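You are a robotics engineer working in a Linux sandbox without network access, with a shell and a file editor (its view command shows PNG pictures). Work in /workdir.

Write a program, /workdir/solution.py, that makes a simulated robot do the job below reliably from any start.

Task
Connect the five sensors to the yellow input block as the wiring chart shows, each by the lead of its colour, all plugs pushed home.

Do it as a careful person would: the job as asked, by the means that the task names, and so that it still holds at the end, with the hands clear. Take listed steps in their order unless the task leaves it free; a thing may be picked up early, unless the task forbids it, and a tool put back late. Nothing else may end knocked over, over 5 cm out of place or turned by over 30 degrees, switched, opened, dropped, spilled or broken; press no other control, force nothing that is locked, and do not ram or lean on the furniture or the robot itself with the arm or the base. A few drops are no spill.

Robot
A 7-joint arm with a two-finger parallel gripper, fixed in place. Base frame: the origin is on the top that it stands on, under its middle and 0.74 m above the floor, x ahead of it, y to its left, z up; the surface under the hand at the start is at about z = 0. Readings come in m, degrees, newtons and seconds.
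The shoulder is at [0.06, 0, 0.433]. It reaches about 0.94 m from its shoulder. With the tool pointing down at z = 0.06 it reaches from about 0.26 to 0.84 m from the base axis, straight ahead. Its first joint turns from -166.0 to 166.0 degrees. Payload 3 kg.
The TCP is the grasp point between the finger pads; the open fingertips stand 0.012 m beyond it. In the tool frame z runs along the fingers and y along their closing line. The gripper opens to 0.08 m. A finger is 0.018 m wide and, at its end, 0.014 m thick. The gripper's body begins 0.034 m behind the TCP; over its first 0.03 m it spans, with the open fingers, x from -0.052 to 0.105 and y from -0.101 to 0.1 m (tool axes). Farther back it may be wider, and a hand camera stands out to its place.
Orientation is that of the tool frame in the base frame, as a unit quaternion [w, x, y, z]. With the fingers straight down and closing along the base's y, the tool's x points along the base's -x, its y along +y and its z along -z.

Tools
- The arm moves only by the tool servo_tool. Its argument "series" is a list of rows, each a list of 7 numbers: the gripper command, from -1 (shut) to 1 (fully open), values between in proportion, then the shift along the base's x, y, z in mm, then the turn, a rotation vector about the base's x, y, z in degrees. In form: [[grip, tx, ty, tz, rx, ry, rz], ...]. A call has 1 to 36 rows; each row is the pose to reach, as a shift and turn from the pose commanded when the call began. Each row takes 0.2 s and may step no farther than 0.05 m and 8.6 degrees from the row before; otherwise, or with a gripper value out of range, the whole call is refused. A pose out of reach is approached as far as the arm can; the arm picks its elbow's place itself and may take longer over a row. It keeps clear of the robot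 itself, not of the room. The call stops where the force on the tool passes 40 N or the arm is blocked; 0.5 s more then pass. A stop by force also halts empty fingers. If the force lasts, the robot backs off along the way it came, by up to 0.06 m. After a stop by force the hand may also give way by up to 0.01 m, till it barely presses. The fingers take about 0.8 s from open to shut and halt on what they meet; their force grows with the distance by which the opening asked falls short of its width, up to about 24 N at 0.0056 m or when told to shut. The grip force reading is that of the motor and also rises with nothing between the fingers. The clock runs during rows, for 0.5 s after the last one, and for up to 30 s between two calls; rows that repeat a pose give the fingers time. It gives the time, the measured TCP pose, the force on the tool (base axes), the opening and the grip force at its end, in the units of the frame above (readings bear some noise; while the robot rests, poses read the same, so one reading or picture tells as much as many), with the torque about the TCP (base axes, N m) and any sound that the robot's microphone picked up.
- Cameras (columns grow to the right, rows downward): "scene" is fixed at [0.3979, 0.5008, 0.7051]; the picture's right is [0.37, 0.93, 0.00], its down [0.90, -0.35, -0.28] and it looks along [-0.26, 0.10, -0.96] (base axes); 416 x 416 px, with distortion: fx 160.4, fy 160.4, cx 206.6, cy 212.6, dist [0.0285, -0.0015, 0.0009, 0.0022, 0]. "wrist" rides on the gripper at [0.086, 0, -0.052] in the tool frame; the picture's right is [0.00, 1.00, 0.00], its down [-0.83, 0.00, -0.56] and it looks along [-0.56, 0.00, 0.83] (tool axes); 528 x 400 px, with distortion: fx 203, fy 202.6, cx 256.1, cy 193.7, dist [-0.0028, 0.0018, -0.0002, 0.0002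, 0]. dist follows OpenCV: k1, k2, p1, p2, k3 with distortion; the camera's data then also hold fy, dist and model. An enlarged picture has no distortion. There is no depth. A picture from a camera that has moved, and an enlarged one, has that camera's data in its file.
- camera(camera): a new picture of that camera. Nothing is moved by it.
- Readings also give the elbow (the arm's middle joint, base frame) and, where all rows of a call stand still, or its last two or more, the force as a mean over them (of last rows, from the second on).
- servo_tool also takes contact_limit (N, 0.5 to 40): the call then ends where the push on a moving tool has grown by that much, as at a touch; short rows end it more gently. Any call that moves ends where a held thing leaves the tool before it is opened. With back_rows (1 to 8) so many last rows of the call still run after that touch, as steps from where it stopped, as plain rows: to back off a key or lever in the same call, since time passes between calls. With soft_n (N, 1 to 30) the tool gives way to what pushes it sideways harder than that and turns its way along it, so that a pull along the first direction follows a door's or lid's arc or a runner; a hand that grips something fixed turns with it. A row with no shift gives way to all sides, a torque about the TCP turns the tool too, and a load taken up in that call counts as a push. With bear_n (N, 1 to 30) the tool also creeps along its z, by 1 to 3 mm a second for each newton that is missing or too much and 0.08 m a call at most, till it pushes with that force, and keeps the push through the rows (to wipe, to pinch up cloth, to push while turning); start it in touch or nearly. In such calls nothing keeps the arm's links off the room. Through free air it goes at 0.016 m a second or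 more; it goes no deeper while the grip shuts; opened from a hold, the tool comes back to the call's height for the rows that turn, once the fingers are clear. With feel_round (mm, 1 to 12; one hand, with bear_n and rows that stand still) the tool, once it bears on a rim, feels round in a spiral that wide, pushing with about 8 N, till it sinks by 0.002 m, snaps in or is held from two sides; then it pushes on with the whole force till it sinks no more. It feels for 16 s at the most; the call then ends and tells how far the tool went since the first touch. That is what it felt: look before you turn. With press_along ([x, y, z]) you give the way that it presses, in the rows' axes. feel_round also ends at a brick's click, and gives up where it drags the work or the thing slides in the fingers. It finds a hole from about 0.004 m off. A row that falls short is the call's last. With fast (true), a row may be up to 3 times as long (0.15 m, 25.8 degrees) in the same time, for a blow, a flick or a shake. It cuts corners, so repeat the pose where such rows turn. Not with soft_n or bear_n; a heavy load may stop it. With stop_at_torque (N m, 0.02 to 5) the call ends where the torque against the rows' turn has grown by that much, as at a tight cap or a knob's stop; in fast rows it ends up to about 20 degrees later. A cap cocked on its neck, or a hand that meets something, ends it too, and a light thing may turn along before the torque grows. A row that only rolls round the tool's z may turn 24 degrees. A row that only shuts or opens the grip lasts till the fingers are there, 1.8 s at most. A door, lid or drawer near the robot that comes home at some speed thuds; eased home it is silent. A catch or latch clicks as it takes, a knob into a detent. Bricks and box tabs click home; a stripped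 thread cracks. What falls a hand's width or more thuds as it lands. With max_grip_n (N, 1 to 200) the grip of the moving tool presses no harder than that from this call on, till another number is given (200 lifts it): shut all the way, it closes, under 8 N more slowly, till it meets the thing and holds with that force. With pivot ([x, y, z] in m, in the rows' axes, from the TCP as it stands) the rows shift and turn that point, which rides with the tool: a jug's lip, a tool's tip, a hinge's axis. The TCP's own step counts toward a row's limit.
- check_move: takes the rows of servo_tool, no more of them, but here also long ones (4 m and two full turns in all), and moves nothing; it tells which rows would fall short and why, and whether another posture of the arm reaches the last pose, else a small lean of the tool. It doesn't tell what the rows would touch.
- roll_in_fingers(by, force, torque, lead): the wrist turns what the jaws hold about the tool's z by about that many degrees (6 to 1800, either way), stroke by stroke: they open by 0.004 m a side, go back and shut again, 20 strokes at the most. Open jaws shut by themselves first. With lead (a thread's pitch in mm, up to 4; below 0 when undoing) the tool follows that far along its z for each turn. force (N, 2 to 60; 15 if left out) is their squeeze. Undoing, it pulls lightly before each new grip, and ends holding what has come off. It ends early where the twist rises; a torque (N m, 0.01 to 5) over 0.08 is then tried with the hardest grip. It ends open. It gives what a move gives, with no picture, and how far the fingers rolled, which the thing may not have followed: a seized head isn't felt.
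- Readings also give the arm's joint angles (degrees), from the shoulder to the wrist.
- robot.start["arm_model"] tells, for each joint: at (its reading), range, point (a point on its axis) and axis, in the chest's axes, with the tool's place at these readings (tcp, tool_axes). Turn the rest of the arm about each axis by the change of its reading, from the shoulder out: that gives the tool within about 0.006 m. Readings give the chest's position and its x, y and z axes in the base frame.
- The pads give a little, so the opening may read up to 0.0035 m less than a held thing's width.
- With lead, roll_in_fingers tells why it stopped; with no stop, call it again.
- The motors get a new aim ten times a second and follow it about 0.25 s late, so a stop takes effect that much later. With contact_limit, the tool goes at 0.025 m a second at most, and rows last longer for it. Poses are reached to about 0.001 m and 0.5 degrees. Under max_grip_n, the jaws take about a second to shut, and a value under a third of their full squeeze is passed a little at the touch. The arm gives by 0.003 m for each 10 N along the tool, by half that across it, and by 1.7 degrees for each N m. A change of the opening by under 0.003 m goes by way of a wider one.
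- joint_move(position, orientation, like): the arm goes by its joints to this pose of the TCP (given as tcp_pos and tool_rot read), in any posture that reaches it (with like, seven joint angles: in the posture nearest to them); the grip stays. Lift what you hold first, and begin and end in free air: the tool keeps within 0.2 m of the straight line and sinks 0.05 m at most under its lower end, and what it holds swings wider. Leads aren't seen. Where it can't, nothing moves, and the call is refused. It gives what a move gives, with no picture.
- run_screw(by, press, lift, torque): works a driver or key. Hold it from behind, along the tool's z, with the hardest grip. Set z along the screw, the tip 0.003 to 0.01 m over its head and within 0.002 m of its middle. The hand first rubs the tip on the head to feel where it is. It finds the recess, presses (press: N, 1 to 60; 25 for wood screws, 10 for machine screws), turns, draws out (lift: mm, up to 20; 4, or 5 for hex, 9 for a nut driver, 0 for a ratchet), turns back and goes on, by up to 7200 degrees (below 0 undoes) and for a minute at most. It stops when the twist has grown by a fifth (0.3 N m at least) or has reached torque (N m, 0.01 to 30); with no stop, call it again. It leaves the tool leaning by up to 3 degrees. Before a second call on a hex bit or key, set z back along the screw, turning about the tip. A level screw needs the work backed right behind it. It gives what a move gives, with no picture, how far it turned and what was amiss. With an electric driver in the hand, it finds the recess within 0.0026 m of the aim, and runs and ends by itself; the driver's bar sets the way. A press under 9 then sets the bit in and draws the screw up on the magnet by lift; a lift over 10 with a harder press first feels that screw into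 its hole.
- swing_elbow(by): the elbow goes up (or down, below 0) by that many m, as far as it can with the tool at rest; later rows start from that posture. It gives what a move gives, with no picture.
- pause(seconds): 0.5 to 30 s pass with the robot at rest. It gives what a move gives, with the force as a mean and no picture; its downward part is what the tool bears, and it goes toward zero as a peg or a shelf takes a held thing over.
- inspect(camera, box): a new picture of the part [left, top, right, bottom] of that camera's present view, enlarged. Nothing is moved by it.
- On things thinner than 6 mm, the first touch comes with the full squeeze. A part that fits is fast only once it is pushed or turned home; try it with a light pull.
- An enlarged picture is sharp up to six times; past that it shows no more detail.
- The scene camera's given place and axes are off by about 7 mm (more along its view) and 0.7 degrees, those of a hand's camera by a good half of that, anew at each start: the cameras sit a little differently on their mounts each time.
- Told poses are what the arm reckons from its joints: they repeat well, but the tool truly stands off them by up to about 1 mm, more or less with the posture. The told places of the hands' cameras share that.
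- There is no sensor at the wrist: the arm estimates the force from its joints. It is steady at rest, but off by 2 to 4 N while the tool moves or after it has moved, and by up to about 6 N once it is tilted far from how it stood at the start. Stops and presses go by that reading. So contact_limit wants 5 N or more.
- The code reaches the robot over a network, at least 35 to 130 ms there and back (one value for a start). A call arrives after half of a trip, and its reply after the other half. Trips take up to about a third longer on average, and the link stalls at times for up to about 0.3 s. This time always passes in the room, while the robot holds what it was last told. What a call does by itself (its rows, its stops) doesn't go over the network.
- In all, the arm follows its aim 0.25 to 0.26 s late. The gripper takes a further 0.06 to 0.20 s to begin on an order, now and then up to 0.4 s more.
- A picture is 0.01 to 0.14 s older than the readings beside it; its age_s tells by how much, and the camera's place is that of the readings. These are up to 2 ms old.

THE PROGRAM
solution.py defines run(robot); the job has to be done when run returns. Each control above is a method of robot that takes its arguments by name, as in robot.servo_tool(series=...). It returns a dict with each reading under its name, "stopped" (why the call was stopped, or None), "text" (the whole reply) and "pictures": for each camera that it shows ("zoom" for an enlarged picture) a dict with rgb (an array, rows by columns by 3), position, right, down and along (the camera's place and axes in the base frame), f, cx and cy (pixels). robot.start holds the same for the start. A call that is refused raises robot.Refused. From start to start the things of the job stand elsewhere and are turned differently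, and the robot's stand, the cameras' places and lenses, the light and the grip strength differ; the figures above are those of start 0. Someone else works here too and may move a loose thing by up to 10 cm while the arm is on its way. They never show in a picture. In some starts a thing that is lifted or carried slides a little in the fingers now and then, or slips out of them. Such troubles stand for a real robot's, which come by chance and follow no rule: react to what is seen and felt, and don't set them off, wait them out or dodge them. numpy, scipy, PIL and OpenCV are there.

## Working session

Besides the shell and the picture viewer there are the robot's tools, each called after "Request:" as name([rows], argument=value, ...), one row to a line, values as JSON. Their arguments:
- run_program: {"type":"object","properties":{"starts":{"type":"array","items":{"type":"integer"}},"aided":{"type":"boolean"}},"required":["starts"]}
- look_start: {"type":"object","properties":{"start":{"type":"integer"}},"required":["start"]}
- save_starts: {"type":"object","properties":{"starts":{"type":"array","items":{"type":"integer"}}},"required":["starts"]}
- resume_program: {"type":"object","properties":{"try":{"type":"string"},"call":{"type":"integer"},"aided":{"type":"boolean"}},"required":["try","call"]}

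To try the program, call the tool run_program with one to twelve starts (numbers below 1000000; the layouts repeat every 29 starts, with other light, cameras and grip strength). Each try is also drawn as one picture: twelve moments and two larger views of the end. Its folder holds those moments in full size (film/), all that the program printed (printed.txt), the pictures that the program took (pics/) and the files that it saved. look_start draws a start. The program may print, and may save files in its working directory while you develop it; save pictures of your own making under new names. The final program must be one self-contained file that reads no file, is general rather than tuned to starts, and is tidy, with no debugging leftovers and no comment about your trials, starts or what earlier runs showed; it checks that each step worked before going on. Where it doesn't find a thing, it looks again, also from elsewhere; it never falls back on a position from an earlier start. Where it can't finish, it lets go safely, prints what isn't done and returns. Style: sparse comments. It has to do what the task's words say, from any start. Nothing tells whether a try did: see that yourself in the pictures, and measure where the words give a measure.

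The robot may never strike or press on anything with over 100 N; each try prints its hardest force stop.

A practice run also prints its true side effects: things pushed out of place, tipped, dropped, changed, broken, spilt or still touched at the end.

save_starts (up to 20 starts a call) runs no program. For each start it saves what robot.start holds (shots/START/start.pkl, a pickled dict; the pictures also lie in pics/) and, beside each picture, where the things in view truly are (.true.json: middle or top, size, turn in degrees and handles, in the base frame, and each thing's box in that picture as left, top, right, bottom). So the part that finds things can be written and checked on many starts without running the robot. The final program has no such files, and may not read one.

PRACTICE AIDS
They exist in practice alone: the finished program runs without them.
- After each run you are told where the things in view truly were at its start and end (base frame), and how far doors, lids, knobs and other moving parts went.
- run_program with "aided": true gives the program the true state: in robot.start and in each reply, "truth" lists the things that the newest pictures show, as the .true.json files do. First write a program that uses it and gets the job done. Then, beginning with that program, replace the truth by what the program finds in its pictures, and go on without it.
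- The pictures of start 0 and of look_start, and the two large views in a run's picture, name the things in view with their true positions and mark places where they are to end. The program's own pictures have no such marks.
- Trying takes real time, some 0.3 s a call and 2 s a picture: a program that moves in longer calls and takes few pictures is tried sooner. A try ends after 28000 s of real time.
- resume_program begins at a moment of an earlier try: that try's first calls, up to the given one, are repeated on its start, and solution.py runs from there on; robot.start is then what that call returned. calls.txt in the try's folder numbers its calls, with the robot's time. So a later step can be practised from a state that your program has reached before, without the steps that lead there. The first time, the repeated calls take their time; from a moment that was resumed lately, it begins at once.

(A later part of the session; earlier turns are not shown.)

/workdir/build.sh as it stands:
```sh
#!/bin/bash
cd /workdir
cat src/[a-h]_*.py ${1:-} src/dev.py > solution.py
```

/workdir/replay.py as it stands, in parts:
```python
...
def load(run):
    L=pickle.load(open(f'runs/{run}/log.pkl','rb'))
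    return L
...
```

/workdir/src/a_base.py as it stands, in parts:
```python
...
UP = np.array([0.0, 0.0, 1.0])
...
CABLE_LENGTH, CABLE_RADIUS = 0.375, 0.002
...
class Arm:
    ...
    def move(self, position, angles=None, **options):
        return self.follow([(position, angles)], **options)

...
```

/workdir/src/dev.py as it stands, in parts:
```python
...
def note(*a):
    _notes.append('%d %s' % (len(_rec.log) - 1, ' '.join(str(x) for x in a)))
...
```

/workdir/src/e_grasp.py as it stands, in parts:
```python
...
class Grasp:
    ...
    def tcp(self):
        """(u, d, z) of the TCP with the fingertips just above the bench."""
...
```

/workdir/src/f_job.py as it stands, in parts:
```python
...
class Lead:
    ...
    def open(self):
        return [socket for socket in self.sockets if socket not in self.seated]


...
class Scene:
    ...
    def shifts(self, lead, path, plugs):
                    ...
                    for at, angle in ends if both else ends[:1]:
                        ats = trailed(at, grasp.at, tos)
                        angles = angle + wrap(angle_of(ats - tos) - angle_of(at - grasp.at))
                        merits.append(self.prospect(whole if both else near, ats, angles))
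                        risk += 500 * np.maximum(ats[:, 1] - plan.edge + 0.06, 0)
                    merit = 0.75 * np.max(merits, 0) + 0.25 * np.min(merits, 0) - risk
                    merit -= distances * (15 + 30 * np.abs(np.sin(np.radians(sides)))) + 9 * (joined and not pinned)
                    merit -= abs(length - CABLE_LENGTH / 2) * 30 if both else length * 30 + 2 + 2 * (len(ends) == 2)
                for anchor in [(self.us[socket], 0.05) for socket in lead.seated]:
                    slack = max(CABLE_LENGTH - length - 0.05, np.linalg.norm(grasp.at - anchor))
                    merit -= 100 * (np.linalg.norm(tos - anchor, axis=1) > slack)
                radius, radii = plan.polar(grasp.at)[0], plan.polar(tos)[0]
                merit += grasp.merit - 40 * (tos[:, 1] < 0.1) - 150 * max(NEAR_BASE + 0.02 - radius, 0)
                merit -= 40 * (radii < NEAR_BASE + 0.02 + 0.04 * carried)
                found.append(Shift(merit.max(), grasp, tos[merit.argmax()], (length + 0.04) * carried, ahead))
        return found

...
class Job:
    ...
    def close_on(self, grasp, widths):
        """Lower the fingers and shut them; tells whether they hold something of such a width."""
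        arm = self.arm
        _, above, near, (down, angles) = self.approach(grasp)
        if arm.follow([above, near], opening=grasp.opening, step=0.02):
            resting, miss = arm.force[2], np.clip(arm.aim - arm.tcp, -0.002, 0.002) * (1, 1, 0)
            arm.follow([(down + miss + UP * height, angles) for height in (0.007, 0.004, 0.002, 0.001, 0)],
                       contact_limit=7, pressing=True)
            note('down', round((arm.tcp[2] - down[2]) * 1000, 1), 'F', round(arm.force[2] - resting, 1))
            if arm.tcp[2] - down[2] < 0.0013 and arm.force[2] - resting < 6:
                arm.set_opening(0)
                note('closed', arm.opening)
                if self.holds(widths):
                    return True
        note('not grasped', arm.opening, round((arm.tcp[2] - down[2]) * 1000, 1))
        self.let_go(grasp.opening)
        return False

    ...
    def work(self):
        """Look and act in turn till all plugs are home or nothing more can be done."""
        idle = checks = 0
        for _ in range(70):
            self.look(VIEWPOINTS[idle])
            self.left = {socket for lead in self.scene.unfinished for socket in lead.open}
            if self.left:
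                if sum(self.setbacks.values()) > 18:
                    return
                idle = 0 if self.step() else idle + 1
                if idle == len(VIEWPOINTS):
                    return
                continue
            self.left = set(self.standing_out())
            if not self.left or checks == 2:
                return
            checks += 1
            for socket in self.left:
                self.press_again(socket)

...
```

```bash
cd /workdir && cat nt.sh calls.py; cat > tmp/downs.py <<'E'
import glob,pickle,re,sys,numpy as np,os
rows=[]
for d in sorted(glob.glob('runs/03[08]_start*'))+sorted(glob.glob('runs/024_start*')):
    f=glob.glob(d+'/**/notes.txt',recursive=True)
    if not f: continue
    log=pickle.load(open(os.path.dirname(f[0])+'/log.pkl','rb'))
    L=open(f[0]).read().split('\n')
    for i,l in enumerate(L):
        m=re.match(r'(\d+) down (\S+) F (\S+)',l)
        if m:
            n=int(m[1]); r=log[n][2]; p=log[n-1][2]
            rad=np.hypot(r['tcp_pos'][0]-0.06,r['tcp_pos'][1])
            rows.append((rad,float(m[2]),float(m[3]),r['contact_force'][2],r['stopped'],L[i+1][:30],d[5:],n))
rows.sort(key=lambda r:r[0])
a=np.array([r[:3] for r in rows])
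for lo in np.arange(0.15,0.75,0.05):
    s=a[(a[:,0]>=lo)&(a[:,0]<lo+0.05)]
    if len(s): print('%.2f n=%d miss mean %.2f sd %.2f min %.1f max %.1f | F mean %.1f sd %.1f'%(lo,len(s),s[:,1].mean(),s[:,1].std(),s[:,1].min(),s[:,1].max(),s[:,2].mean(),s[:,2].std()))
for r in rows:
    if (r[1]>1.0 or r[2]>4) and '106' not in r[6]: print('%.2f'%r[0],*r[1:])
E
python3 tmp/downs.py
```

```text
#!/bin/bash
# compact notes: ./nt.sh RUN [width]
sed -E 's/np\.float(64|32)//g; s/([0-9]\.[0-9]{1,4})[0-9]+/\1/g; s/[(),'"'"']//g; s/ +/ /g; s/\. / /g; s/\.\]/]/g; s/ tilt 0$//; s/ \[\] \[/ [/g' runs/$1/notes.txt | grep -v -E "^[0-9]+ (down|closed|miss|eased|close|merit|choices|carry|pushed \[ ?-?0|bore \[snap|unwind)|^stop" | cut -c1-${2:-150}
import sys,numpy as np
from replay import load
L=load(sys.argv[1]); a,b=(int(sys.argv[2]),int(sys.argv[3])) if len(sys.argv)>3 else (0,100000)
skip=('time','tcp_pos','tool_rot','contact_f','wrist_t','opening','grip_f','joint','elbow','chest','mean f','stops so')
for i,(n,kw,r,t) in enumerate(L):
    if not a<=i<=b: continue
    if isinstance(r,str): print(i,n,'REFUSED',r[:200]); continue
    if 'tcp_pos' in r:
        ex=[l[:200] for l in r['text'].split('\n') if not l.startswith(skip)] if i else ''
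        print(i,n[:5],r['time'],np.round(np.array(r['tcp_pos'])*1000,1).tolist(),'F',r['contact_force'],'o',r['opening'],np.round(r['joint angles']).astype(int).tolist(),ex or '')
    elif n=='check_move' and 'would fall short' in r: print(i,n,r['text'][:200])
0.15 n=1 miss mean 0.10 sd 0.00 min 0.1 max 0.1 | F mean -0.7 sd 0.0
0.20 n=7 miss mean 0.19 sd 0.44 min -0.1 max 1.2 | F mean 0.3 sd 1.1
0.25 n=59 miss mean 0.19 sd 0.41 min -0.6 max 1.0 | F mean 0.1 sd 1.1
0.30 n=45 miss mean 0.18 sd 0.44 min -0.6 max 1.4 | F mean 0.1 sd 1.0
0.35 n=37 miss mean 0.16 sd 0.48 min -0.6 max 1.5 | F mean -0.0 sd 0.9
0.40 n=32 miss mean 0.19 sd 0.42 min -0.5 max 1.4 | F mean 0.2 sd 1.2
0.45 n=40 miss mean 0.23 sd 0.50 min -0.8 max 2.0 | F mean -0.2 sd 1.0
0.50 n=51 miss mean 0.33 sd 0.69 min -0.7 max 2.5 | F mean 0.2 sd 0.9
0.55 n=76 miss mean 0.12 sd 0.55 min -1.3 max 1.8 | F mean 0.1 sd 0.9
0.60 n=70 miss mean 0.19 sd 0.62 min -0.9 max 1.9 | F mean 0.0 sd 1.0
0.65 n=43 miss mean 0.92 sd 0.99 min -0.8 max 2.3 | F mean -0.0 sd 1.0
0.70 n=11 miss mean 0.29 sd 0.30 min -0.2 max 0.7 | F mean 0.2 sd 0.5
0.20 1.2 0.3 -0.4 None 225 closed 0.0031 024_start41 224
0.34 1.1 -0.2 -1.9 None 135 closed 0.0104 038_start82 134
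0.35 1.4 1.1 0.2 None 268 not grasped 0.0158 1.4 024_start44 268
0.35 1.5 -0.4 0.7 None 102 not grasped 0.0241 1.5 030_start85 102
0.37 1.2 0.5 1.0 None 81 closed 0.0108 024_start46 80
0.40 1.4 -0.2 -1.3 None 313 not grasped 0.0235 1.4 024_start41 313
0.47 1.1 0.3 -0.8 None 143 closed 0.003 030_start61 142
0.50 1.3 -0.7 0.9 None 438 closed 0.0032 038_start107 437
0.51 1.1 0.2 0.4 None 161 closed 0.0104 030_start78 160
0.53 1.7 -0.1 0.0 None 168 not grasped 0.0159 1.7 038_start107 168
0.54 1.3 0.0 -0.2 None 144 closed 0.0032 030_start78 143
0.57 1.8 0.8 0.6 None 153 not grasped 0.0207 1.8 038_start107 153
0.61 1.3 -0.1 -0.2 None 305 closed 0.0035 038_start107 304
0.62 1.1 -0.4 -0.5 None 302 closed 0.0106 024_start51 301
0.62 1.7 0.7 -0.3 None 393 not grasped 0.0129 1.7 038_start107 393
0.62 1.4 -1.8 -1.9 None 261 not grasped 0.0244 1.4 030_start61 261
0.63 1.1 -0.4 0.1 None 119 closed 0.0109 030_start77 118
0.66 1.4 0.2 -0.1 None 423 not grasped 0.0237 1.4 038_start107 423
0.66 1.6 0.6 0.1 None 408 not grasped 0.0207 1.6 038_start107 408
0.66 2.0 -0.3 0.3 None 379 not grasped 0.0237 2.0 038_start107 379
0.66 1.7 0.1 0.1 None 364 not grasped 0.0237 1.7 038_start107 364
```

```bash
cd /workdir && ./nt.sh 038_start107 200 | tail -75; cat runs/038_start107/printed.txt | tail -5; ls runs/038_start107; cat tmp/zs.py
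```

```text
32 regrasp turn 0 gap 0.004 tilt 0 roll 0
35 hang [189 140] spot [159 185] socket 2 side 1
58 look [r [91 106 -1 49 105 -1] o [-101 96 14 -143 103 12] y [-194 126 10 -236 132 10] b [2] [148 201 -93] w [-44 110 -26 -10 132 -27]]
59 pick blue [148 201] -93 turn 0 gap 0.00 tilt 0 roll 0
62 regrasp turn 0 gap 0.00 tilt 0 roll 0
83 look [r [91 106 -1] o [-101 96 14 -143 103 12] y [-194 126 10 -236 132 10] w [-44 110 -26 -10 132 -27]]
96 pick yellow [-194 126] 10 turn 10 gap 0.00 tilt 0 roll 0
100 regrasp turn 10 gap 0.00 tilt 0 roll 0
103 hang [-232 157] spot [-194 180] socket 7 side -1
124 look [r [] o [-101 96 14 -143 104 18] y [7] [-167 202 90] w [-9 132 -27 -43 111 -23]]
125 pick yellow [-167 202] 90 turn 0 gap 0.00 tilt 0 roll 0
128 regrasp turn 0 gap 0.00 tilt 0 roll 0
147 look [r [91 107 -2] o [-143 104 17 -101 96 13] w [-43 111 -23]]
148 pick red [ 91 107] -2 turn 10 gap 0.004 tilt 0 roll 0
151 regrasp turn 10 gap 0.004 tilt 0 roll 0
153 not grasped 0.020 1.8
162 look [r [91 106 -1] o [-143 103 17 -101 96 13] w [-43 110 -23]]
163 drag red index 32 [ 45 288] -159 to [ 43 363] lift 0.0 merit 13.7
168 not grasped 0.015 1.7
179 look [r [91 107 -2] o [-101 96 13 -142 104 18] w [-43 110 -23]]
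180 pick red [ 91 107] -2 turn 10 gap 0.004 tilt 0 roll 0
183 regrasp turn 10 gap 0.004 tilt 0 roll 0
186 hang [ 49 140] spot [-204 180] socket 6 side -1
206 look [r [6] [-202 169 80] o [-143 104 18 -101 96 13] w [-44 111 -22]]
207 pick red [-202 169] 80 turn 0 gap 0.00 tilt 0 roll 0
210 regrasp turn 0 gap 0.00 tilt 0 roll 0
230 look [o [-101 96 13] w [-43 110 -21]]
231 drag white index 2 [-26 164] -27 to [-38 223] lift 0.0 merit 10.2
247 look [o [-100 97 8 -142 101 11] w [-15 188 -29 -47 118 -26]]
248 pick white [-15 188] -29 turn 0 gap 0.00 tilt 0 roll 0
251 regrasp turn 0 gap 0.00 tilt 0 roll 0
254 hooked [-113 291]
254 hang [187 90] spot [-209 175] socket 5 side -1
276 look [o [-46 150 111 -64 137 95] w [5] [-184 194 75]]
277 pick white [-184 194] 75 turn 0 gap 0.00 tilt 0 roll 0
280 regrasp turn 0 gap 0.00 tilt 0 roll 0
299 look [o [-45 150 111 -63 137 95]]
300 drag orange index 38 [133 138] -28 to [267 205] lift 0.0 merit 10.6
315 look [o [95 145 60 88 162 87]]
316 drag orange index 16 [186 196] 63 to [138 254] lift 0.1 merit 13.4
331 look [o [69 158 60 42 217 65]]
332 pick orange [ 42 217] 65 turn 0 gap 0.004 tilt 0 roll 0
335 regrasp turn 0 gap 0.00 tilt 0 roll 0
338 hang [ 89 170] spot [214 190] socket 4 side 1
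358 look [o [4] [188 213 -89]]
359 pick orange [188 213] -89 turn 0 gap 0.00 tilt 0 roll 0
362 regrasp turn 0 gap 0.00 tilt 0 roll 0
364 not grasped 0.023 1.7
373 look [o [4] [188 213 -90]]
374 pick orange [188 213] -90 turn 0 gap 0.00 tilt 0 roll 0
377 regrasp turn 0 gap 0.00 tilt 0 roll 0
379 not grasped 0.023 2.0
388 look [o [4] [188 212 -90]]
389 drag orange index 4 [144 213] 90 to [174 213] lift 0.0 merit 15.4
393 not grasped 0.012 1.7
402 look [o [4] [188 213 -90]]
403 pick orange [188 213] -90 turn 0 gap 0.00 tilt 0 roll 0
406 regrasp turn 0 gap 0.00 tilt 0 roll 0
408 not grasped 0.020 1.6
417 look [o [4] [188 213 -89]]
418 pick orange [188 213] -89 turn 0 gap 0.00 tilt 0 roll 0
421 regrasp turn 0 gap 0.00 tilt 0 roll 0
423 not grasped 0.023 1.4
432 look [o [4] [188 213 -89]]
433 drag orange index 28 [ 26 222] 102 to [ 48 202] lift 0.1 merit 12.3
449 look [o [28 66 -48 109 194 -87]]
450 pick orange [109 194] -87 turn 0 gap 0.00 tilt 0 roll 0
453 regrasp turn 0 gap 0.00 tilt 0 roll 0
456 hang [-68 234] spot [214 190] socket 4 side 0
476 look [o [4] [210 211 -83]]
477 pick orange [210 211] -83 turn 0 gap 0.00 tilt 0 roll 0
480 regrasp turn 0 gap 0.00 tilt 0 roll 0
499 look []
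501 gaps [-0.4 -0.8 -0.9 -0.9 -0 ] skew [0.1 0.2 0.2 0.6 1.6]
503 gaps [-0 -0 0.1 0.3 -0.2] skew [-0.8 -0.4 -0.2 -0.5 0.4]
All five leads are connected and all ten plugs are home.
setbacks [1.5, 6.0, 0.0, 0.0, 0.5]
calls.txt
film
film.png
log.pkl
notes.txt
pics
printed.txt
solution.py
import cv2,glob,numpy as np,sys
fs=sorted(glob.glob(f'runs/{sys.argv[1]}/pics/*zoom.png'))[-int(sys.argv[2]):]
ims=[]
for f in fs:
    im=cv2.imread(f); im=cv2.resize(im,(420,420*im.shape[0]//im.shape[1])); cv2.putText(im,f[-12:-9],(5,20),0,0.7,(255,0,255),2)
    o=np.zeros((420,420,3),np.uint8); o[:im.shape[0]]=im; ims.append(o)
while len(ims)%4: ims.append(ims[0]*0)
cv2.imwrite('tmp/a.png',np.vstack([np.hstack(ims[i:i+4]) for i in range(0,len(ims),4)]))
```

```bash
cd /workdir && python3 - <<'E'
import cv2,glob,numpy as np
fs=sorted(glob.glob('runs/038_start107/pics/*zoom.png'))[-2:]
ims=[cv2.imread(f) for f in fs]; print(fs,[i.shape for i in ims])
cv2.imwrite('tmp/a.png',np.vstack(ims))
E
python3 calls.py 038_start107 432 504 | cut -c1-220; sed -n '/^433/,$p' runs/038_start107/notes.txt | cut -c1-200
```

```text
['runs/038_start107/pics/550_zoom.png', 'runs/038_start107/pics/552_zoom.png'] [(399, 528, 3), (399, 528, 3)]
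434 servo 554.4 [434.9, 333.4, 76.2] F [-0.5, 0.6, 0.8] o 0.0129 [22, 38, 14, 130, -33, 16, -171] 
436 servo 556.1 [433.6, 334.2, 26.2] F [-0.5, -0.3, 1.6] o 0.0129 [27, 45, 9, 126, -35, 11, -169] 
437 servo 557.7 [432.7, 332.4, 14.3] F [0.9, 0.4, 0.9] o 0.0129 [28, 47, 8, 125, -35, 10, -168] 
438 servo 558.7 [432.6, 332.4, 14.4] F [0.6, 0.3, 0.7] o 0.0032 [28, 47, 8, 125, -35, 10, -168] 
439 servo 565.1 [435.6, 362.8, 27.6] F [-0.3, -0.3, 0.4] o 0.0032 [28, 47, 11, 122, -34, 14, -168] ['heard: pop']
440 servo 566.3 [435.4, 362.6, 27.1] F [-0.5, -0.3, -0.2] o 0.0304 [28, 47, 11, 122, -34, 14, -168] 
441 servo 567.4 [435.8, 363.3, 49.5] F [-0.2, 0.1, -0.8] o 0.0304 [26, 43, 13, 124, -34, 16, -168] 
442 servo 568.4 [435.8, 363.4, 49.4] F [-0.4, -0.1, -0.6] o 0.0453 [26, 43, 13, 124, -34, 16, -168] 
443 servo 569.7 [435.3, 363.0, 151.2] F [0.2, -0.1, -0.3] o 0.0453 [18, 28, 23, 131, -26, 25, -175] 
444 swing 570.9 [435.2, 363.2, 151.9] F [-0.1, -0.4, 0.5] o 0.0453 [32, 26, 11, 132, -11, 23, -185] ['out of reach, approached as far as the arm can: row 1']
445 servo 574.7 [341.1, 387.1, 307.0] F [0.8, 0.3, 0.3] o 0.0304 [62, 2, -3, 136, -26, 50, -58] 
451 servo 580.4 [470.9, 408.1, 74.4] F [-0.5, -0.1, 1.0] o 0.0244 [55, 43, -9, 116, 16, 22, -14] 
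454 servo 582.4 [471.2, 408.5, 25.4] F [0.1, -0.8, -0.9] o 0.0244 [53, 50, -7, 112, 16, 18, -15] 
455 servo 584.0 [469.5, 408.6, 13.5] F [-0.5, -0.7, 1.6] o 0.0244 [53, 52, -6, 111, 16, 18, -15] 
456 servo 585.4 [469.5, 408.6, 13.5] F [-0.2, -0.6, 1.4] o 0.0108 [53, 52, -6, 111, 16, 18, -15] 
457 servo 587.4 [469.9, 408.7, 139.4] F [0.4, -0.3, -0.2] o 0.0108 [57, 34, -11, 119, 13, 28, -13] 
458 servo 590.2 [374.6, 291.1, 359.2] F [0.7, 0.9, -0.9] o 0.0108 [57, -15, -14, 146, -5, 49, -46] 
459 servo 592.8 [374.2, 290.9, 469.1] F [0.2, 0.0, -0.4] o 0.0108 [56, -23, -12, 136, -5, 66, -45] 
460 servo 597.6 [519.4, 512.0, 469.5] F [0.5, 0.4, 0.5] o 0.0108 [58, 25, -12, 79, 6, 77, -90] 
461 servo 599.4 [519.9, 512.0, 394.3] F [0.8, 1.4, 0.3] o 0.0108 [57, 27, -11, 87, 6, 66, -90] 
462 servo 603.2 [367.5, 359.4, 169.3] F [0.2, 0.7, -0.4] o 0.0108 [60, 18, -9, 142, 8, 21, -91] 
464 servo 605.9 [255.6, 416.9, 52.4] F [0.7, 1.1, 0.9] o 0.0108 [69, 37, -2, 138, 12, 6, -80] 
465 servo 607.6 [244.9, 426.6, 52.8] F [3.3, -5.1, -0.5] o 0.0108 [71, 38, -2, 137, 12, 6, -78] 
466 servo 609.4 [239.2, 431.9, 53.1] F [12.6, -17.3, 3.3] o 0.0108 [73, 38, -3, 136, 12, 7, -76] ['heard: snap']
467 servo 610.8 [239.3, 431.9, 53.0] F [0.7, -3.4, 0.6] o 0.0108 [72, 38, -2, 136, 12, 6, -77] 
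468 servo 612.3 [239.3, 433.4, 54.0] F [-0.6, 0.2, 0.9] o 0.0198 [72, 38, -2, 136, 12, 6, -77] 
469 servo 613.4 [239.7, 433.1, 75.7] F [-0.8, 0.3, 0.1] o 0.0198 [73, 34, -3, 138, 11, 8, -76] 
470 servo 614.8 [239.2, 433.2, 75.4] F [-0.7, 0.2, 0.2] o 0.0449 [73, 34, -3, 138, 11, 8, -76] 
471 servo 616.4 [329.1, 343.8, 150.3] F [0.2, 0.9, -0.9] o 0.0449 [59, 18, -6, 148, 7, 14, -88] 
472 servo 618.0 [341.1, 388.2, 307.4] F [0.0, -0.6, 0.3] o 0.0299 [75, 2, -16, 136, -25, 50, -58] 
478 servo 623.1 [554.3, 469.1, 75.7] F [0.6, 0.5, -1.5] o 0.0237 [59, 56, -17, 90, 24, 37, -22] 
481 servo 624.9 [554.5, 470.0, 26.9] F [0.6, 0.1, 1.5] o 0.0237 [57, 63, -15, 85, 24, 35, -22] 
482 servo 626.6 [553.8, 467.3, 14.5] F [0.4, 0.2, 0.0] o 0.0237 [57, 65, -15, 85, 24, 34, -22] 
483 servo 627.8 [553.7, 467.3, 14.3] F [0.5, 0.2, 0.1] o 0.0108 [57, 65, -15, 85, 24, 34, -22] 
484 servo 629.0 [553.6, 466.9, 45.3] F [-0.2, -0.2, -0.8] o 0.0108 [58, 60, -17, 88, 25, 35, -23] 
485 servo 630.5 [514.7, 486.4, 110.4] F [-0.4, 0.3, -0.5] o 0.0108 [61, 49, -15, 97, 19, 36, -33] 
487 servo 634.2 [385.6, 549.3, 54.4] F [-0.4, 0.1, 0.3] o 0.0108 [61, 52, -2, 101, 3, 27, -78] 
488 servo 635.6 [375.5, 557.7, 53.5] F [3.1, -5.9, 1.5] o 0.0108 [62, 52, -2, 100, 3, 28, -76] 
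489 servo 637.5 [369.6, 563.2, 53.3] F [12.4, -17.9, 4.0] o 0.0108 [63, 53, -2, 99, 3, 28, -75] ['heard: snap']
490 servo 638.9 [369.7, 563.2, 53.2] F [1.0, -2.8, -1.2] o 0.0108 [63, 52, -2, 100, 3, 28, -76] 
491 servo 640.4 [369.8, 564.0, 53.3] F [0.4, 0.2, 0.6] o 0.0198 [63, 52, -2, 99, 3, 28, -76] 
492 servo 641.6 [369.8, 564.2, 75.4] F [0.8, 0.1, -0.7] o 0.0198 [63, 50, -1, 101, 2, 29, -76] 
493 servo 642.6 [369.9, 564.3, 75.5] F [0.8, 0.0, -0.2] o 0.0449 [63, 50, -1, 101, 2, 29, -76] 
494 servo 644.2 [459.1, 474.2, 150.1] F [0.7, -0.8, -0.8] o 0.0449 [51, 37, -1, 111, 2, 32, -86] 
495 servo 646.0 [340.3, 388.0, 307.7] F [0.0, 0.0, 0.8] o 0.0299 [71, 2, -11, 136, -25, 50, -58] 
500 servo 649.4 [190.3, 354.3, 149.1] F [-0.5, 0.5, 0.0] o 0.0299 [70, 13, 0, 159, 1, 8, -66] 
502 servo 651.6 [360.1, 523.8, 148.9] F [0.2, 0.2, 0.0] o 0.0299 [61, 35, -1, 114, 1, 31, -76] 
504 servo 653.3 [434.3, 449.3, 150.8] F [-0.6, -0.1, -0.2] o 0.0299 [51, 33, -1, 119, 1, 29, -86] 
433 drag orange index 28 [ 26. 222.] 102 to [ 48. 202.] lift 0.18 merit 12.3
437 down 1.3 F -0.7
438 closed 0.0032
449 look [('o', [], [(28, 66, -48), (109, 194, -87)])]
449 choices [(np.float64(-19.8), 'o', True), (np.float64(-28.0), 'o', False)]
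450 pick orange [109. 194.] -87 turn 0 gap 0.002 tilt 0 roll 0
452 close [2.  0.8] 1.0 1.6
453 regrasp turn 0 gap 0.002 tilt 0 roll 0
455 down -0.5 F 2.5
456 closed 0.0108
456 hang [-68. 234.] spot [214. 190.] socket 4 side 0
463 carry to 4 roll 0
465 pushed [] [-0.8  3.4 -0.4] [ 3.3 -5.1 -0.5] 0.0108
466 bore ['snap'] [-1.1 -4.4 -0.1] [ 12.6 -17.3   3.3] 0.0108
476 look [('o', [4], [(210, 211, -83)])]
476 choices [(np.float64(5.2), 'o', True), (np.float64(-3.0), 'o', False)]
477 pick orange [210. 211.] -83 turn 0 gap 0.002 tilt 0 roll 0
479 close [0.8 0.2] -0.1 1.59
480 regrasp turn 0 gap 0.002 tilt 0 roll 0
482 down 0.5 F -1.5
483 closed 0.0108
486 carry to 8 roll 0
488 pushed [] [-0.2  3.5 -0.2] [ 3.1 -5.9  1.5] 0.0108
489 bore ['snap'] [-0.4 -4.5 -0.4] [ 12.4 -17.9   4. ] 0.0108
499 look []
501 gaps [-0.4 -0.8 -0.9 -0.9 -0. ] skew [0.1 0.2 0.2 0.6 1.6]
503 gaps [-0.  -0.   0.1  0.3 -0.2] skew [-0.8 -0.4 -0.2 -0.5  0.4]
```

View /workdir/tmp/a.png

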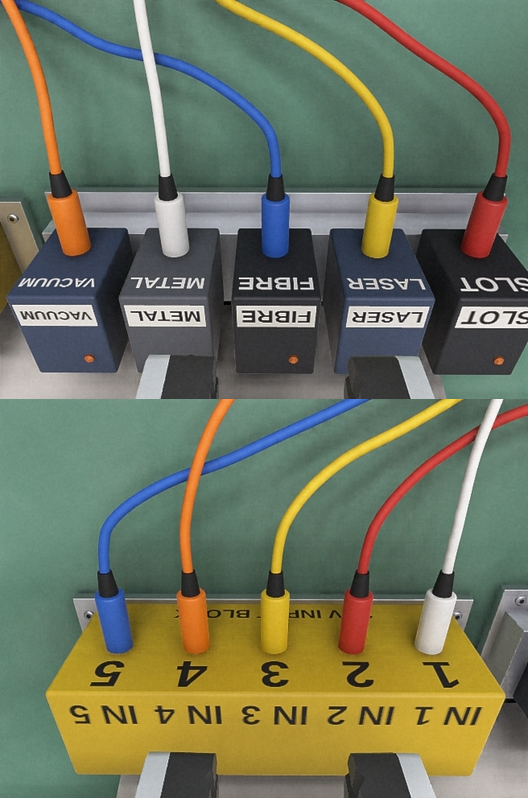

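```bash
cd /workdir && cp -r src old/src8 && python3 - <<'E'
p='src/f_job.py'; s=open(p).read()
old="""                for anchor in [(self.us[socket], 0.05) for socket in lead.seated]:
                    slack = max(CABLE_LENGTH - length - 0.05, np.linalg.norm(grasp.at - anchor))
                    merit -= 100 * (np.linalg.norm(tos - anchor, axis=1) > slack)
"""
new="""                lift = (length + 0.04) * carried
                for anchor in [(self.us[socket], 0.05) for socket in lead.seated]:
                    slack = max(CABLE_LENGTH - length - 0.05, np.linalg.norm(grasp.at - anchor))
                    for ats in (grasp.at + ahead * lift * 0.4, tos + ahead * lift * 0.4, tos):
                        merit -= 100 * (np.hypot(np.linalg.norm(ats - anchor, axis=-1), lift) > slack + 0.001)
"""
assert old in s; s=s.replace(old,new)
old="tos[merit.argmax()], (length + 0.04) * carried, ahead))"; assert old in s
s=s.replace(old,"tos[merit.argmax()], lift, ahead))")
old="""            note('down', round((arm.tcp[2] - down[2]) * 1000, 1), 'F', round(arm.force[2] - resting, 1))
"""
new="""            for _ in range(2):  # the joints' friction leaves the hand a little short of its aim
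                short = arm.tcp[2] - down[2]
                if short > 0.0008 and arm.force[2] - resting < 4:
                    note('short', round(short * 1000, 1), 'F', round(arm.force[2] - resting, 1))
                    arm.move(arm.aim - UP * short * 0.8, contact_limit=7, pressing=True)
"""+old
assert old in s; s=s.replace(old,new)
s=s.replace("if sum(self.setbacks.values()) > 18:","if sum(self.setbacks.values()) > 22:")
open(p,'w').write(s)
E
./build.sh; cat src/b_rig.py src/c_chart.py
```

```text
class Frame:
    """Coordinates at the rig: u along its face to the right, d out from the face, z up."""

    def __init__(self, origin, yaw):
        self.origin, self.yaw = np.array([origin[0], origin[1], 0.0]), yaw
        self.axes = np.array([heading(yaw - 90), -heading(yaw), UP])

    def point(self, u, d, z):
        return self.origin + np.stack(np.broadcast_arrays(u, d, z), -1) @ self.axes

    def local(self, points):
        return (np.asarray(points) - self.origin) @ self.axes.T

    def box(self, u, d, z):
        return np.array([self.point(*corner) for corner in itertools.product(u, d, z)])


def block_outline(view, frame):
    length, depth, height = BLOCK
    corners = view.project(frame.box((-length / 2, length / 2), (-depth / 2, depth / 2), (0.005, height)))
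    return cv2.convexHull(corners.astype(np.float32))


def find_block(view):
    """The frame of the yellow block's face if the block is wholly in the picture, else None."""
    rgb = view.rgb.astype(np.float32) / 255
    mask = cv2.morphologyEx(has_hue(rgb, 'yellow').astype(np.uint8), cv2.MORPH_CLOSE, np.ones((3, 3)))
    mask = cv2.morphologyEx(ndimage.binary_fill_holes(mask).astype(np.uint8), cv2.MORPH_OPEN, np.ones((5, 5)))
    best, best_overlap = None, 0.8
    for contour in cv2.findContours(mask, cv2.RETR_EXTERNAL, cv2.CHAIN_APPROX_NONE)[0]:
        if cv2.contourArea(contour) < 400 or (view.rays(contour[:, 0])[:, 2] > -0.2).any():
            continue
        hull = cv2.convexHull(contour.astype(np.float32))
        area = cv2.contourArea(hull)

        def misfit(x):
            outline = block_outline(view, Frame(x[:2] / 1000, x[2]))
            common = cv2.intersectConvexConvex(outline, hull)[0]
            return 1 - common / (area + cv2.contourArea(outline) - common)

        spread = view.on_plane(contour[:, 0], UP, UP * 0.05)[:, :2]
        long_side = np.linalg.svd(spread - spread.mean(0), full_matrices=False)[2][0]
        first = np.array([*spread.mean(0) * 1000, bearing(long_side) + 90])
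        fit = minimize(misfit, first, method='Nelder-Mead',
                       options={'initial_simplex': np.vstack([first, first + 8 * np.eye(3)]), 'xatol': 0.1})
        if 1 - fit.fun > best_overlap:
            best, best_overlap = fit.x, 1 - fit.fun
    if best is None:
        return None
    # The sockets face the open bench; the chart stands behind.
    sides = [Frame(best[:2] / 1000 - heading(yaw)[:2] * BLOCK[1] / 2, yaw) for yaw in (best[2], best[2] + 180)]
    u, d = np.meshgrid(np.arange(-0.3, 0.05, 0.005), np.arange(0.03, 0.2, 0.005))
    green = []
    for side in sides:
        colours, seen = view.sample(side.point(u, d, 0))
        green.append((is_green(colours) & seen).mean())
    return sides[int(np.argmax(green))] if max(green) > max(0.4, 1.5 * min(green)) else None


def ring_response(view, frame, u, z, cell):
    """How much each point of a grid on the face looks like the middle of a socket."""
    colours, seen = view.sample(frame.point(u, 0, z))
    radius = np.hypot(*np.mgrid[-0.005:0.00501:cell, -0.005:0.00501:cell])
    ring = np.exp(-0.5 * ((radius - 0.0032) / 0.0004) ** 2)
    disk = (radius < 0.0029).astype(float)
    response = 0
    for image, pattern in ((colours.min(-1), ring), (colours.max(-1), -disk)):
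        pattern = ((pattern - pattern.mean()) / np.linalg.norm(pattern - pattern.mean())).astype(np.float32)
        image = np.log(image + 0.05)
        mean = cv2.blur(image, pattern.shape)
        spread = np.sqrt(np.maximum(cv2.blur(image * image, pattern.shape) - mean * mean, 0) + 0.05 ** 2)
        response = response + cv2.filter2D(image, -1, pattern) / (spread * len(pattern))
    return np.where(seen, response, 0)


def peak_offset(values):
    curve = values[0] - 2 * values[1] + values[2]
    return float(np.clip((values[0] - values[2]) / (2 * curve), -0.5, 0.5)) if curve < 0 else 0.0


def find_sockets(view, frame, pitch, slack):
    """Pixels of the five sockets in a row that is expected about the frame's origin, or None."""
    cell = 0.00025
    us = np.arange(-2.2 * pitch - slack - 0.005, 2.2 * pitch + slack + 0.005, cell)
    zs = np.arange(SOCKET_Z - 0.022, SOCKET_Z + 0.022, cell)
    response = ring_response(view, frame, *np.meshgrid(us, zs), cell)
    near = ndimage.maximum_filter(response, 9)
    steps = np.arange(-2, 3)
    rows, columns = np.meshgrid(np.arange(36, len(zs) - 36, 2),
                                np.flatnonzero(np.abs(us) <= slack)[::2], indexing='ij')
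    best = (0, None, None)
    for scale, slope in itertools.product(np.arange(0.904, 1.097, 0.012), np.arange(-0.06, 0.061, 0.012)):
        r = rows[..., None] + np.round(steps * pitch * slope / cell).astype(int)
        c = columns[..., None] + np.round(steps * pitch * scale / cell).astype(int)
        score = near[r, c].mean(-1) + near[r, c].min(-1)
        at = np.unravel_index(score.argmax(), score.shape)
        if score[at] > best[0]:
            best = (score[at], r[at], c[at])
    if best[0] < 1.15:
        return None
    found = []
    for r, c in zip(*best[1:]):
        dr, dc = np.unravel_index(response[r - 5:r + 6, c - 5:c + 6].argmax(), (11, 11))
        r, c = r + dr - 5, c + dc - 5
        found.append(frame.point(us[c] + cell * peak_offset(response[r, c - 1:c + 2]), 0,
                                 zs[r] + cell * peak_offset(response[r - 1:r + 2, c])))
    return view.project(np.array(found))


def socket_row(x):
    """Five sockets from (x, y, z, yaw, pitch) of their row."""
    return x[:3] + np.arange(-2, 3)[:, None] * x[4] * heading(x[3] - 90)


def adjust(rows, sightings):
    """Fit both socket rows and the camera mount's error to all sightings."""
    prior = np.concatenate([np.ravel(rows), np.zeros(6)])
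    trust = np.array([0.05, 0.05, 0.0004, 5, 0.00005] * 2 + [0.003] * 3 + [0.007] * 3)
    prior[[2, 7, 4, 9]] = SOCKET_Z, SOCKET_Z, SENSOR_PITCH, INPUT_PITCH

    def residuals(step):
        x = prior + step * trust
        misses = [step]
        for view, row, pixels in sightings:
            view.correct(x[10:])
            sockets = socket_row(x[5 * row:5 * row + 5])
            reach = np.linalg.norm(sockets - view.position, axis=1, keepdims=True)
            misses.append(((view.project(sockets) - pixels) * reach / view.f).ravel() / 0.0003)
        return np.concatenate(misses)

    fit = least_squares(residuals, np.zeros(16), loss='soft_l1', f_scale=2.0)
    x = prior + fit.x * trust
    return x[:10].reshape(2, 5), x[10:], float(np.sqrt(np.mean(residuals(fit.x)[16:] ** 2)) * 0.0003)


@dataclass
class Rig:
    frame: Frame
    sockets: np.ndarray  # the five sensors' from the left, then the five inputs'
    fronts: list  # a square-on view of each row


def search_block(arm, eye):
    """Look round on the spot, then from nearer the base: the room is not known yet."""
    first = arm.angles[0]
    spot = np.array([*arm.aim[:2], max(arm.aim[2], 0.39)])
    arm.move(spot, opening=0.08, hold=1)
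    nearer = np.array([*(spot[:2] * min(1, 0.36 / np.linalg.norm(spot[:2]))), 0.47])
    for position, turn in itertools.product((spot, nearer), (0, 45, 90, 135, -45, -90)):
        if turn or position is nearer:
            arm.move(position, (first + turn, 0, 0), hold=1)
        frame = find_block(eye.look())
        if frame is not None:
            return frame
    raise Stuck('the input block was not found')


def measure_rig(arm, eye, frame):
    """Find the sockets and, by seeing them from several sides, the camera mount's error; None where that fails."""
    rows = np.array([[*frame.point(u, 0, SOCKET_Z), frame.yaw, pitch]
                     for u, pitch in ((-0.24, SENSOR_PITCH), (0.0, INPUT_PITCH))])
    sightings, fronts = [], [None, None]
    # row, the camera's offset along it, distance and height, the hand's turn and tilt
    stations = [(1, -0.02, 0.24, 0.15, 0, 28), (0, 0.05, 0.26, 0.15, 0, 28), (0, 0.16, 0.20, 0.17, 40, 10),
                (0, 0.03, 0.14, 0.20, -15, 0), (1, -0.14, 0.17, 0.18, -45, 8), (1, 0.0, 0.13, 0.19, 0, 0),
                (1, 0.10, 0.19, 0.17, 35, 10)]
    spares = [(row, 0.0, d, z, 0, 20) for d, z in ((0.22, 0.16), (0.28, 0.19)) for row in (1, 0)]
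    for number, (row, along, d, z, turn, tilt) in enumerate(stations + spares):
        counts = [sum(s[1] == k for s in sightings) for k in (0, 1)]
        if number >= len(stations) and counts[row] >= 3:
            continue
        own = Frame(rows[row, :2], rows[row, 3])
        slack = 0.010 if counts[row] else 0.035
        arm.move(*eye.tool_place(own.point(along, d, z), (own.yaw + turn, tilt, 0)), hold=1)
        half = 2 * rows[row, 4] + slack + 0.01
        view = eye.look(own.box((-half, half), (0,), (0.02, 0.08)))
        pixels = find_sockets(view, own, rows[row, 4], slack)
        if pixels is None:
            continue
        sightings.append((view, row, pixels))
        if fronts[row] is None:
            fronts[row] = view
        rows, eye.error, spread = adjust(rows, sightings)
        if fronts[0] is None:
            rows[0, :4] = *Frame(rows[1, :2], rows[1, 3]).point(-0.24, 0, SOCKET_Z), rows[1, 3]
    if min(sum(s[1] == k for s in sightings) for k in (0, 1)) < 2 or spread > 0.001:
        return None
    sockets = np.vstack([socket_row(row) for row in rows])
    return Rig(Frame(sockets[[4, 5]].mean(0), bearing(sockets[-1] - sockets[0]) + 90), sockets, fronts)


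def survey(arm, eye):
    frame = search_block(arm, eye)
    for u, d, z in ((-0.05, 0.16, 0.36), (0.0, 0.12, 0.30), (-0.1, 0.2, 0.30)):
        arm.travel((frame.point(u, d, z), (frame.yaw, 10, 0)), hold=1)
        frame = find_block(eye.look()) or frame
        rig = measure_rig(arm, eye, frame)
        if rig is not None:
            return rig
        eye.error = np.zeros(6)
    raise Stuck('the sockets were not found')


def lettering(ink, cell, heights, last_only=False):
    """The part of an ink image that its letters fill, at a fixed size; None if there are none."""
    ink = cv2.GaussianBlur(ink.astype(np.float32), (0, 0), 0.8)
    ground, full = np.percentile(ink, (30, 98))
    ink = (ink - ground) / max(full - ground, 0.03)
    stats = cv2.connectedComponentsWithStats((ink > 0.5).astype(np.uint8))[2][1:]
    letters = [(x, y, x + w, y + h) for x, y, w, h, _ in stats
               if heights[0] < h * cell < heights[1] and min(x, y) > 0 and x + w < ink.shape[1] and y + h < ink.shape[0]]
    if not letters:
        return None
    letters = np.array(sorted(letters)[-1:] if last_only else letters)
    (left, top), (right, bottom) = letters[:, :2].min(0), letters[:, 2:].max(0)
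    shape = cv2.resize(np.clip(ink[top:bottom, left:right], 0, 1), (20 if last_only else 80, 20), interpolation=cv2.INTER_AREA)
    shape = cv2.GaussianBlur(shape, (0, 0), 1.2)
    shape -= shape.mean()
    return shape / (np.linalg.norm(shape) + 1e-9)


def read_labels(rig):
    """The names on the sensors and the numbers on the block, socket by socket."""
    cell, labels = 0.00025, []
    for number, socket in enumerate(rig.sockets):
        is_input = number >= 5
        half, low = (0.014, 0.005) if is_input else (0.0185, 0.009)
        along, up = np.meshgrid(np.arange(-half, half, cell), np.arange(0.0305, low, -cell))
        grey = rig.fronts[is_input].sample(socket + along[..., None] * rig.frame.axes[0] + up[..., None] * UP)[0][..., :2].mean(-1)
        labels.append(lettering(-grey, cell, (0.009, 0.022), True) if is_input else lettering(grey, cell, (0.003, 0.011)))
    return labels[:5], labels[5:]


def pair_up(printed, labels):
    """For each printed word, the label that reads the same; None if that is in doubt."""
    if any(shape is None for shape in printed + labels):
        return None
    likeness = np.array([[(a * b).sum() for b in labels] for a in printed])
    order = linear_sum_assignment(-likeness)[1]
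    own = likeness[range(5), order]
    swapped = likeness[:, order] + likeness[:, order].T - own[:, None] - own[None, :]
    return order if own.min() > 0.4 and swapped[~np.eye(5, dtype=bool)].max() < -0.15 else None


def chart_rows(rgb, cell):
    """For each colour, the middle of its bar in the flattened chart; and half a bar as a vector."""
    bars, halves = {}, []
    for colour in HUES:
        contours = cv2.findContours(has_hue(rgb, colour).astype(np.uint8), cv2.RETR_EXTERNAL, cv2.CHAIN_APPROX_NONE)[0]
        for middle, size, angle in map(cv2.minAreaRect, contours):
            if 0.12 < max(size) * cell < 0.26 and 0.003 < min(size) * cell < 0.014:
                direction = heading(angle if size[0] > size[1] else angle + 90)[:2]
                bars[colour] = np.array(middle)
                halves.append(direction * np.sign(direction[0]) * max(size) / 2)
    if len(bars) != 4 or len(halves) != 4:
        return None
    half = np.median(halves, axis=0)
    known = np.array(sorted(bars.values(), key=lambda middle: middle[1]))
    gaps = np.diff(known, axis=0)
    wide = gaps[:, 1].argmax()
    if gaps[wide, 1] > 1.5 * gaps[:, 1].min():
        bars['white'] = known[wide] + gaps[wide] / 2
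        return bars, half

    def outlined(middle):
        along, across = np.meshgrid(np.linspace(-0.95, 0.95, 80), np.arange(-0.008, 0.008, cell) / cell)
        strip = ndimage.map_coordinates(rgb.mean(-1), [middle[1] + along * half[1] + across, middle[0] + along * half[0]])
        return np.diff(np.median(strip, axis=1)).std()

    bars['white'] = max((known[0] - gaps[0], known[-1] + gaps[-1]), key=outlined)
    return bars, half


def read_chart(view, rig, labels):
    """For each colour, its (sensor, input) sockets, and the paper's colour; None if it cannot be read."""
    cell = 0.0005
    u, z = np.meshgrid(np.arange(-0.36, 0.36, cell), np.arange(0.31, 0.03, -cell))
    rgb, seen = view.sample(rig.frame.point(u, -0.09 - 0.2 * z, z))
    rgb[~seen] = 0
    rows = chart_rows(rgb, cell)
    if rows is None:
        return None
    bars, half = rows
    right, scale = half / np.linalg.norm(half), np.linalg.norm(half)
    up = np.array([right[1], -right[0]])

    def strip(middle, start, end):
        along, across = np.meshgrid(np.arange(start * scale, end * scale), np.arange(0.29 * scale, -0.10 * scale, -1))
        at = (middle + along[..., None] * right + across[..., None] * up).astype(np.float32)
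        return cv2.remap(rgb, at[..., 0], at[..., 1], cv2.INTER_LINEAR)

    names = [strip(bars[colour], -2.6, -1.05) for colour in COLOURS]
    numbers = [strip(bars[colour], 1.05, 1.9) for colour in COLOURS]
    sensors = pair_up([lettering(-s.mean(-1), cell, (0.008, 0.026)) for s in names], labels[0])
    inputs = pair_up([lettering(-s.mean(-1), cell, (0.008, 0.026), True) for s in numbers], labels[1])
    if sensors is None or inputs is None:
        return None
    paper = np.median(np.concatenate(numbers).reshape(-1, 3), axis=0)
    return {colour: (int(a), int(b) + 5) for colour, a, b in zip(COLOURS, sensors, inputs)}, paper


def learn_wiring(arm, eye, rig):
    frame = rig.frame
    for attempt, (u, d, z) in enumerate([(0, 0.20, 0.34), (0.08, 0.17, 0.35), (-0.06, 0.24, 0.36), (0, 0.15, 0.33)]):
        if attempt:
            for row, sockets in enumerate((rig.sockets[:5], rig.sockets[5:])):
                middle = frame.local(sockets[2])[0]
                arm.move(*eye.tool_place(frame.point(middle + 0.03, 0.25 - 0.015 * attempt, 0.14), (frame.yaw, 28, 0)), hold=1)
                rig.fronts[row] = eye.look(frame.box((middle - 0.115, middle + 0.115), (0,), (0.03, 0.08)))
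        arm.move(*eye.tool_place(frame.point(u, d, z), (frame.yaw, 35, 0)), hold=1)
        width = 0.34 if attempt else 0.25
        reading = read_chart(eye.look(frame.box((-width, width), (-0.12,), (0.05, 0.28))), rig, read_labels(rig))
        if reading is not None:
            wiring, paper = reading
            eye.gain = (paper.mean() / paper).astype(np.float32)
            return wiring
    raise Stuck('the chart could not be read')
```

```bash
cd /workdir && python3 - <<'E'
import glob,re,collections
c=collections.defaultdict(list)
for d in sorted(glob.glob('runs/*_start*')):
    m=re.match(r'runs/(\d+)_start(\d+)',d)
    if int(m[1]) in (18,21,24,30,38): c[int(m[2])%29].append(m[1]+':'+m[2])
for k in range(29): print(k,c[k])
E
```

```text
0 ['021:0', '038:58']
1 ['024:30']
2 ['018:2', '038:60']
3 ['021:3', '030:61']
4 ['021:4', '038:62']
5 ['018:5', '030:63']
6 ['021:6', '030:64', '038:93']
7 ['021:7']
8 ['021:8', '030:66']
9 ['024:38']
10 ['021:10']
11 ['021:11', '030:69']
12 ['024:41', '030:70']
13 ['021:13']
14 ['021:14']
15 ['024:44', '030:73', '038:102']
16 ['018:16', '038:74']
17 ['024:46', '038:75']
18 ['018:18']
19 ['024:48', '030:77', '038:106']
20 ['024:49', '030:78', '038:107', '038:136']
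21 ['018:21']
22 ['024:51']
23 ['018:23']
24 ['024:53', '038:82']
25 ['024:54', '030:83', '038:112']
26 ['024:55']
27 ['024:56', '030:85']
28 ['030:57']
```

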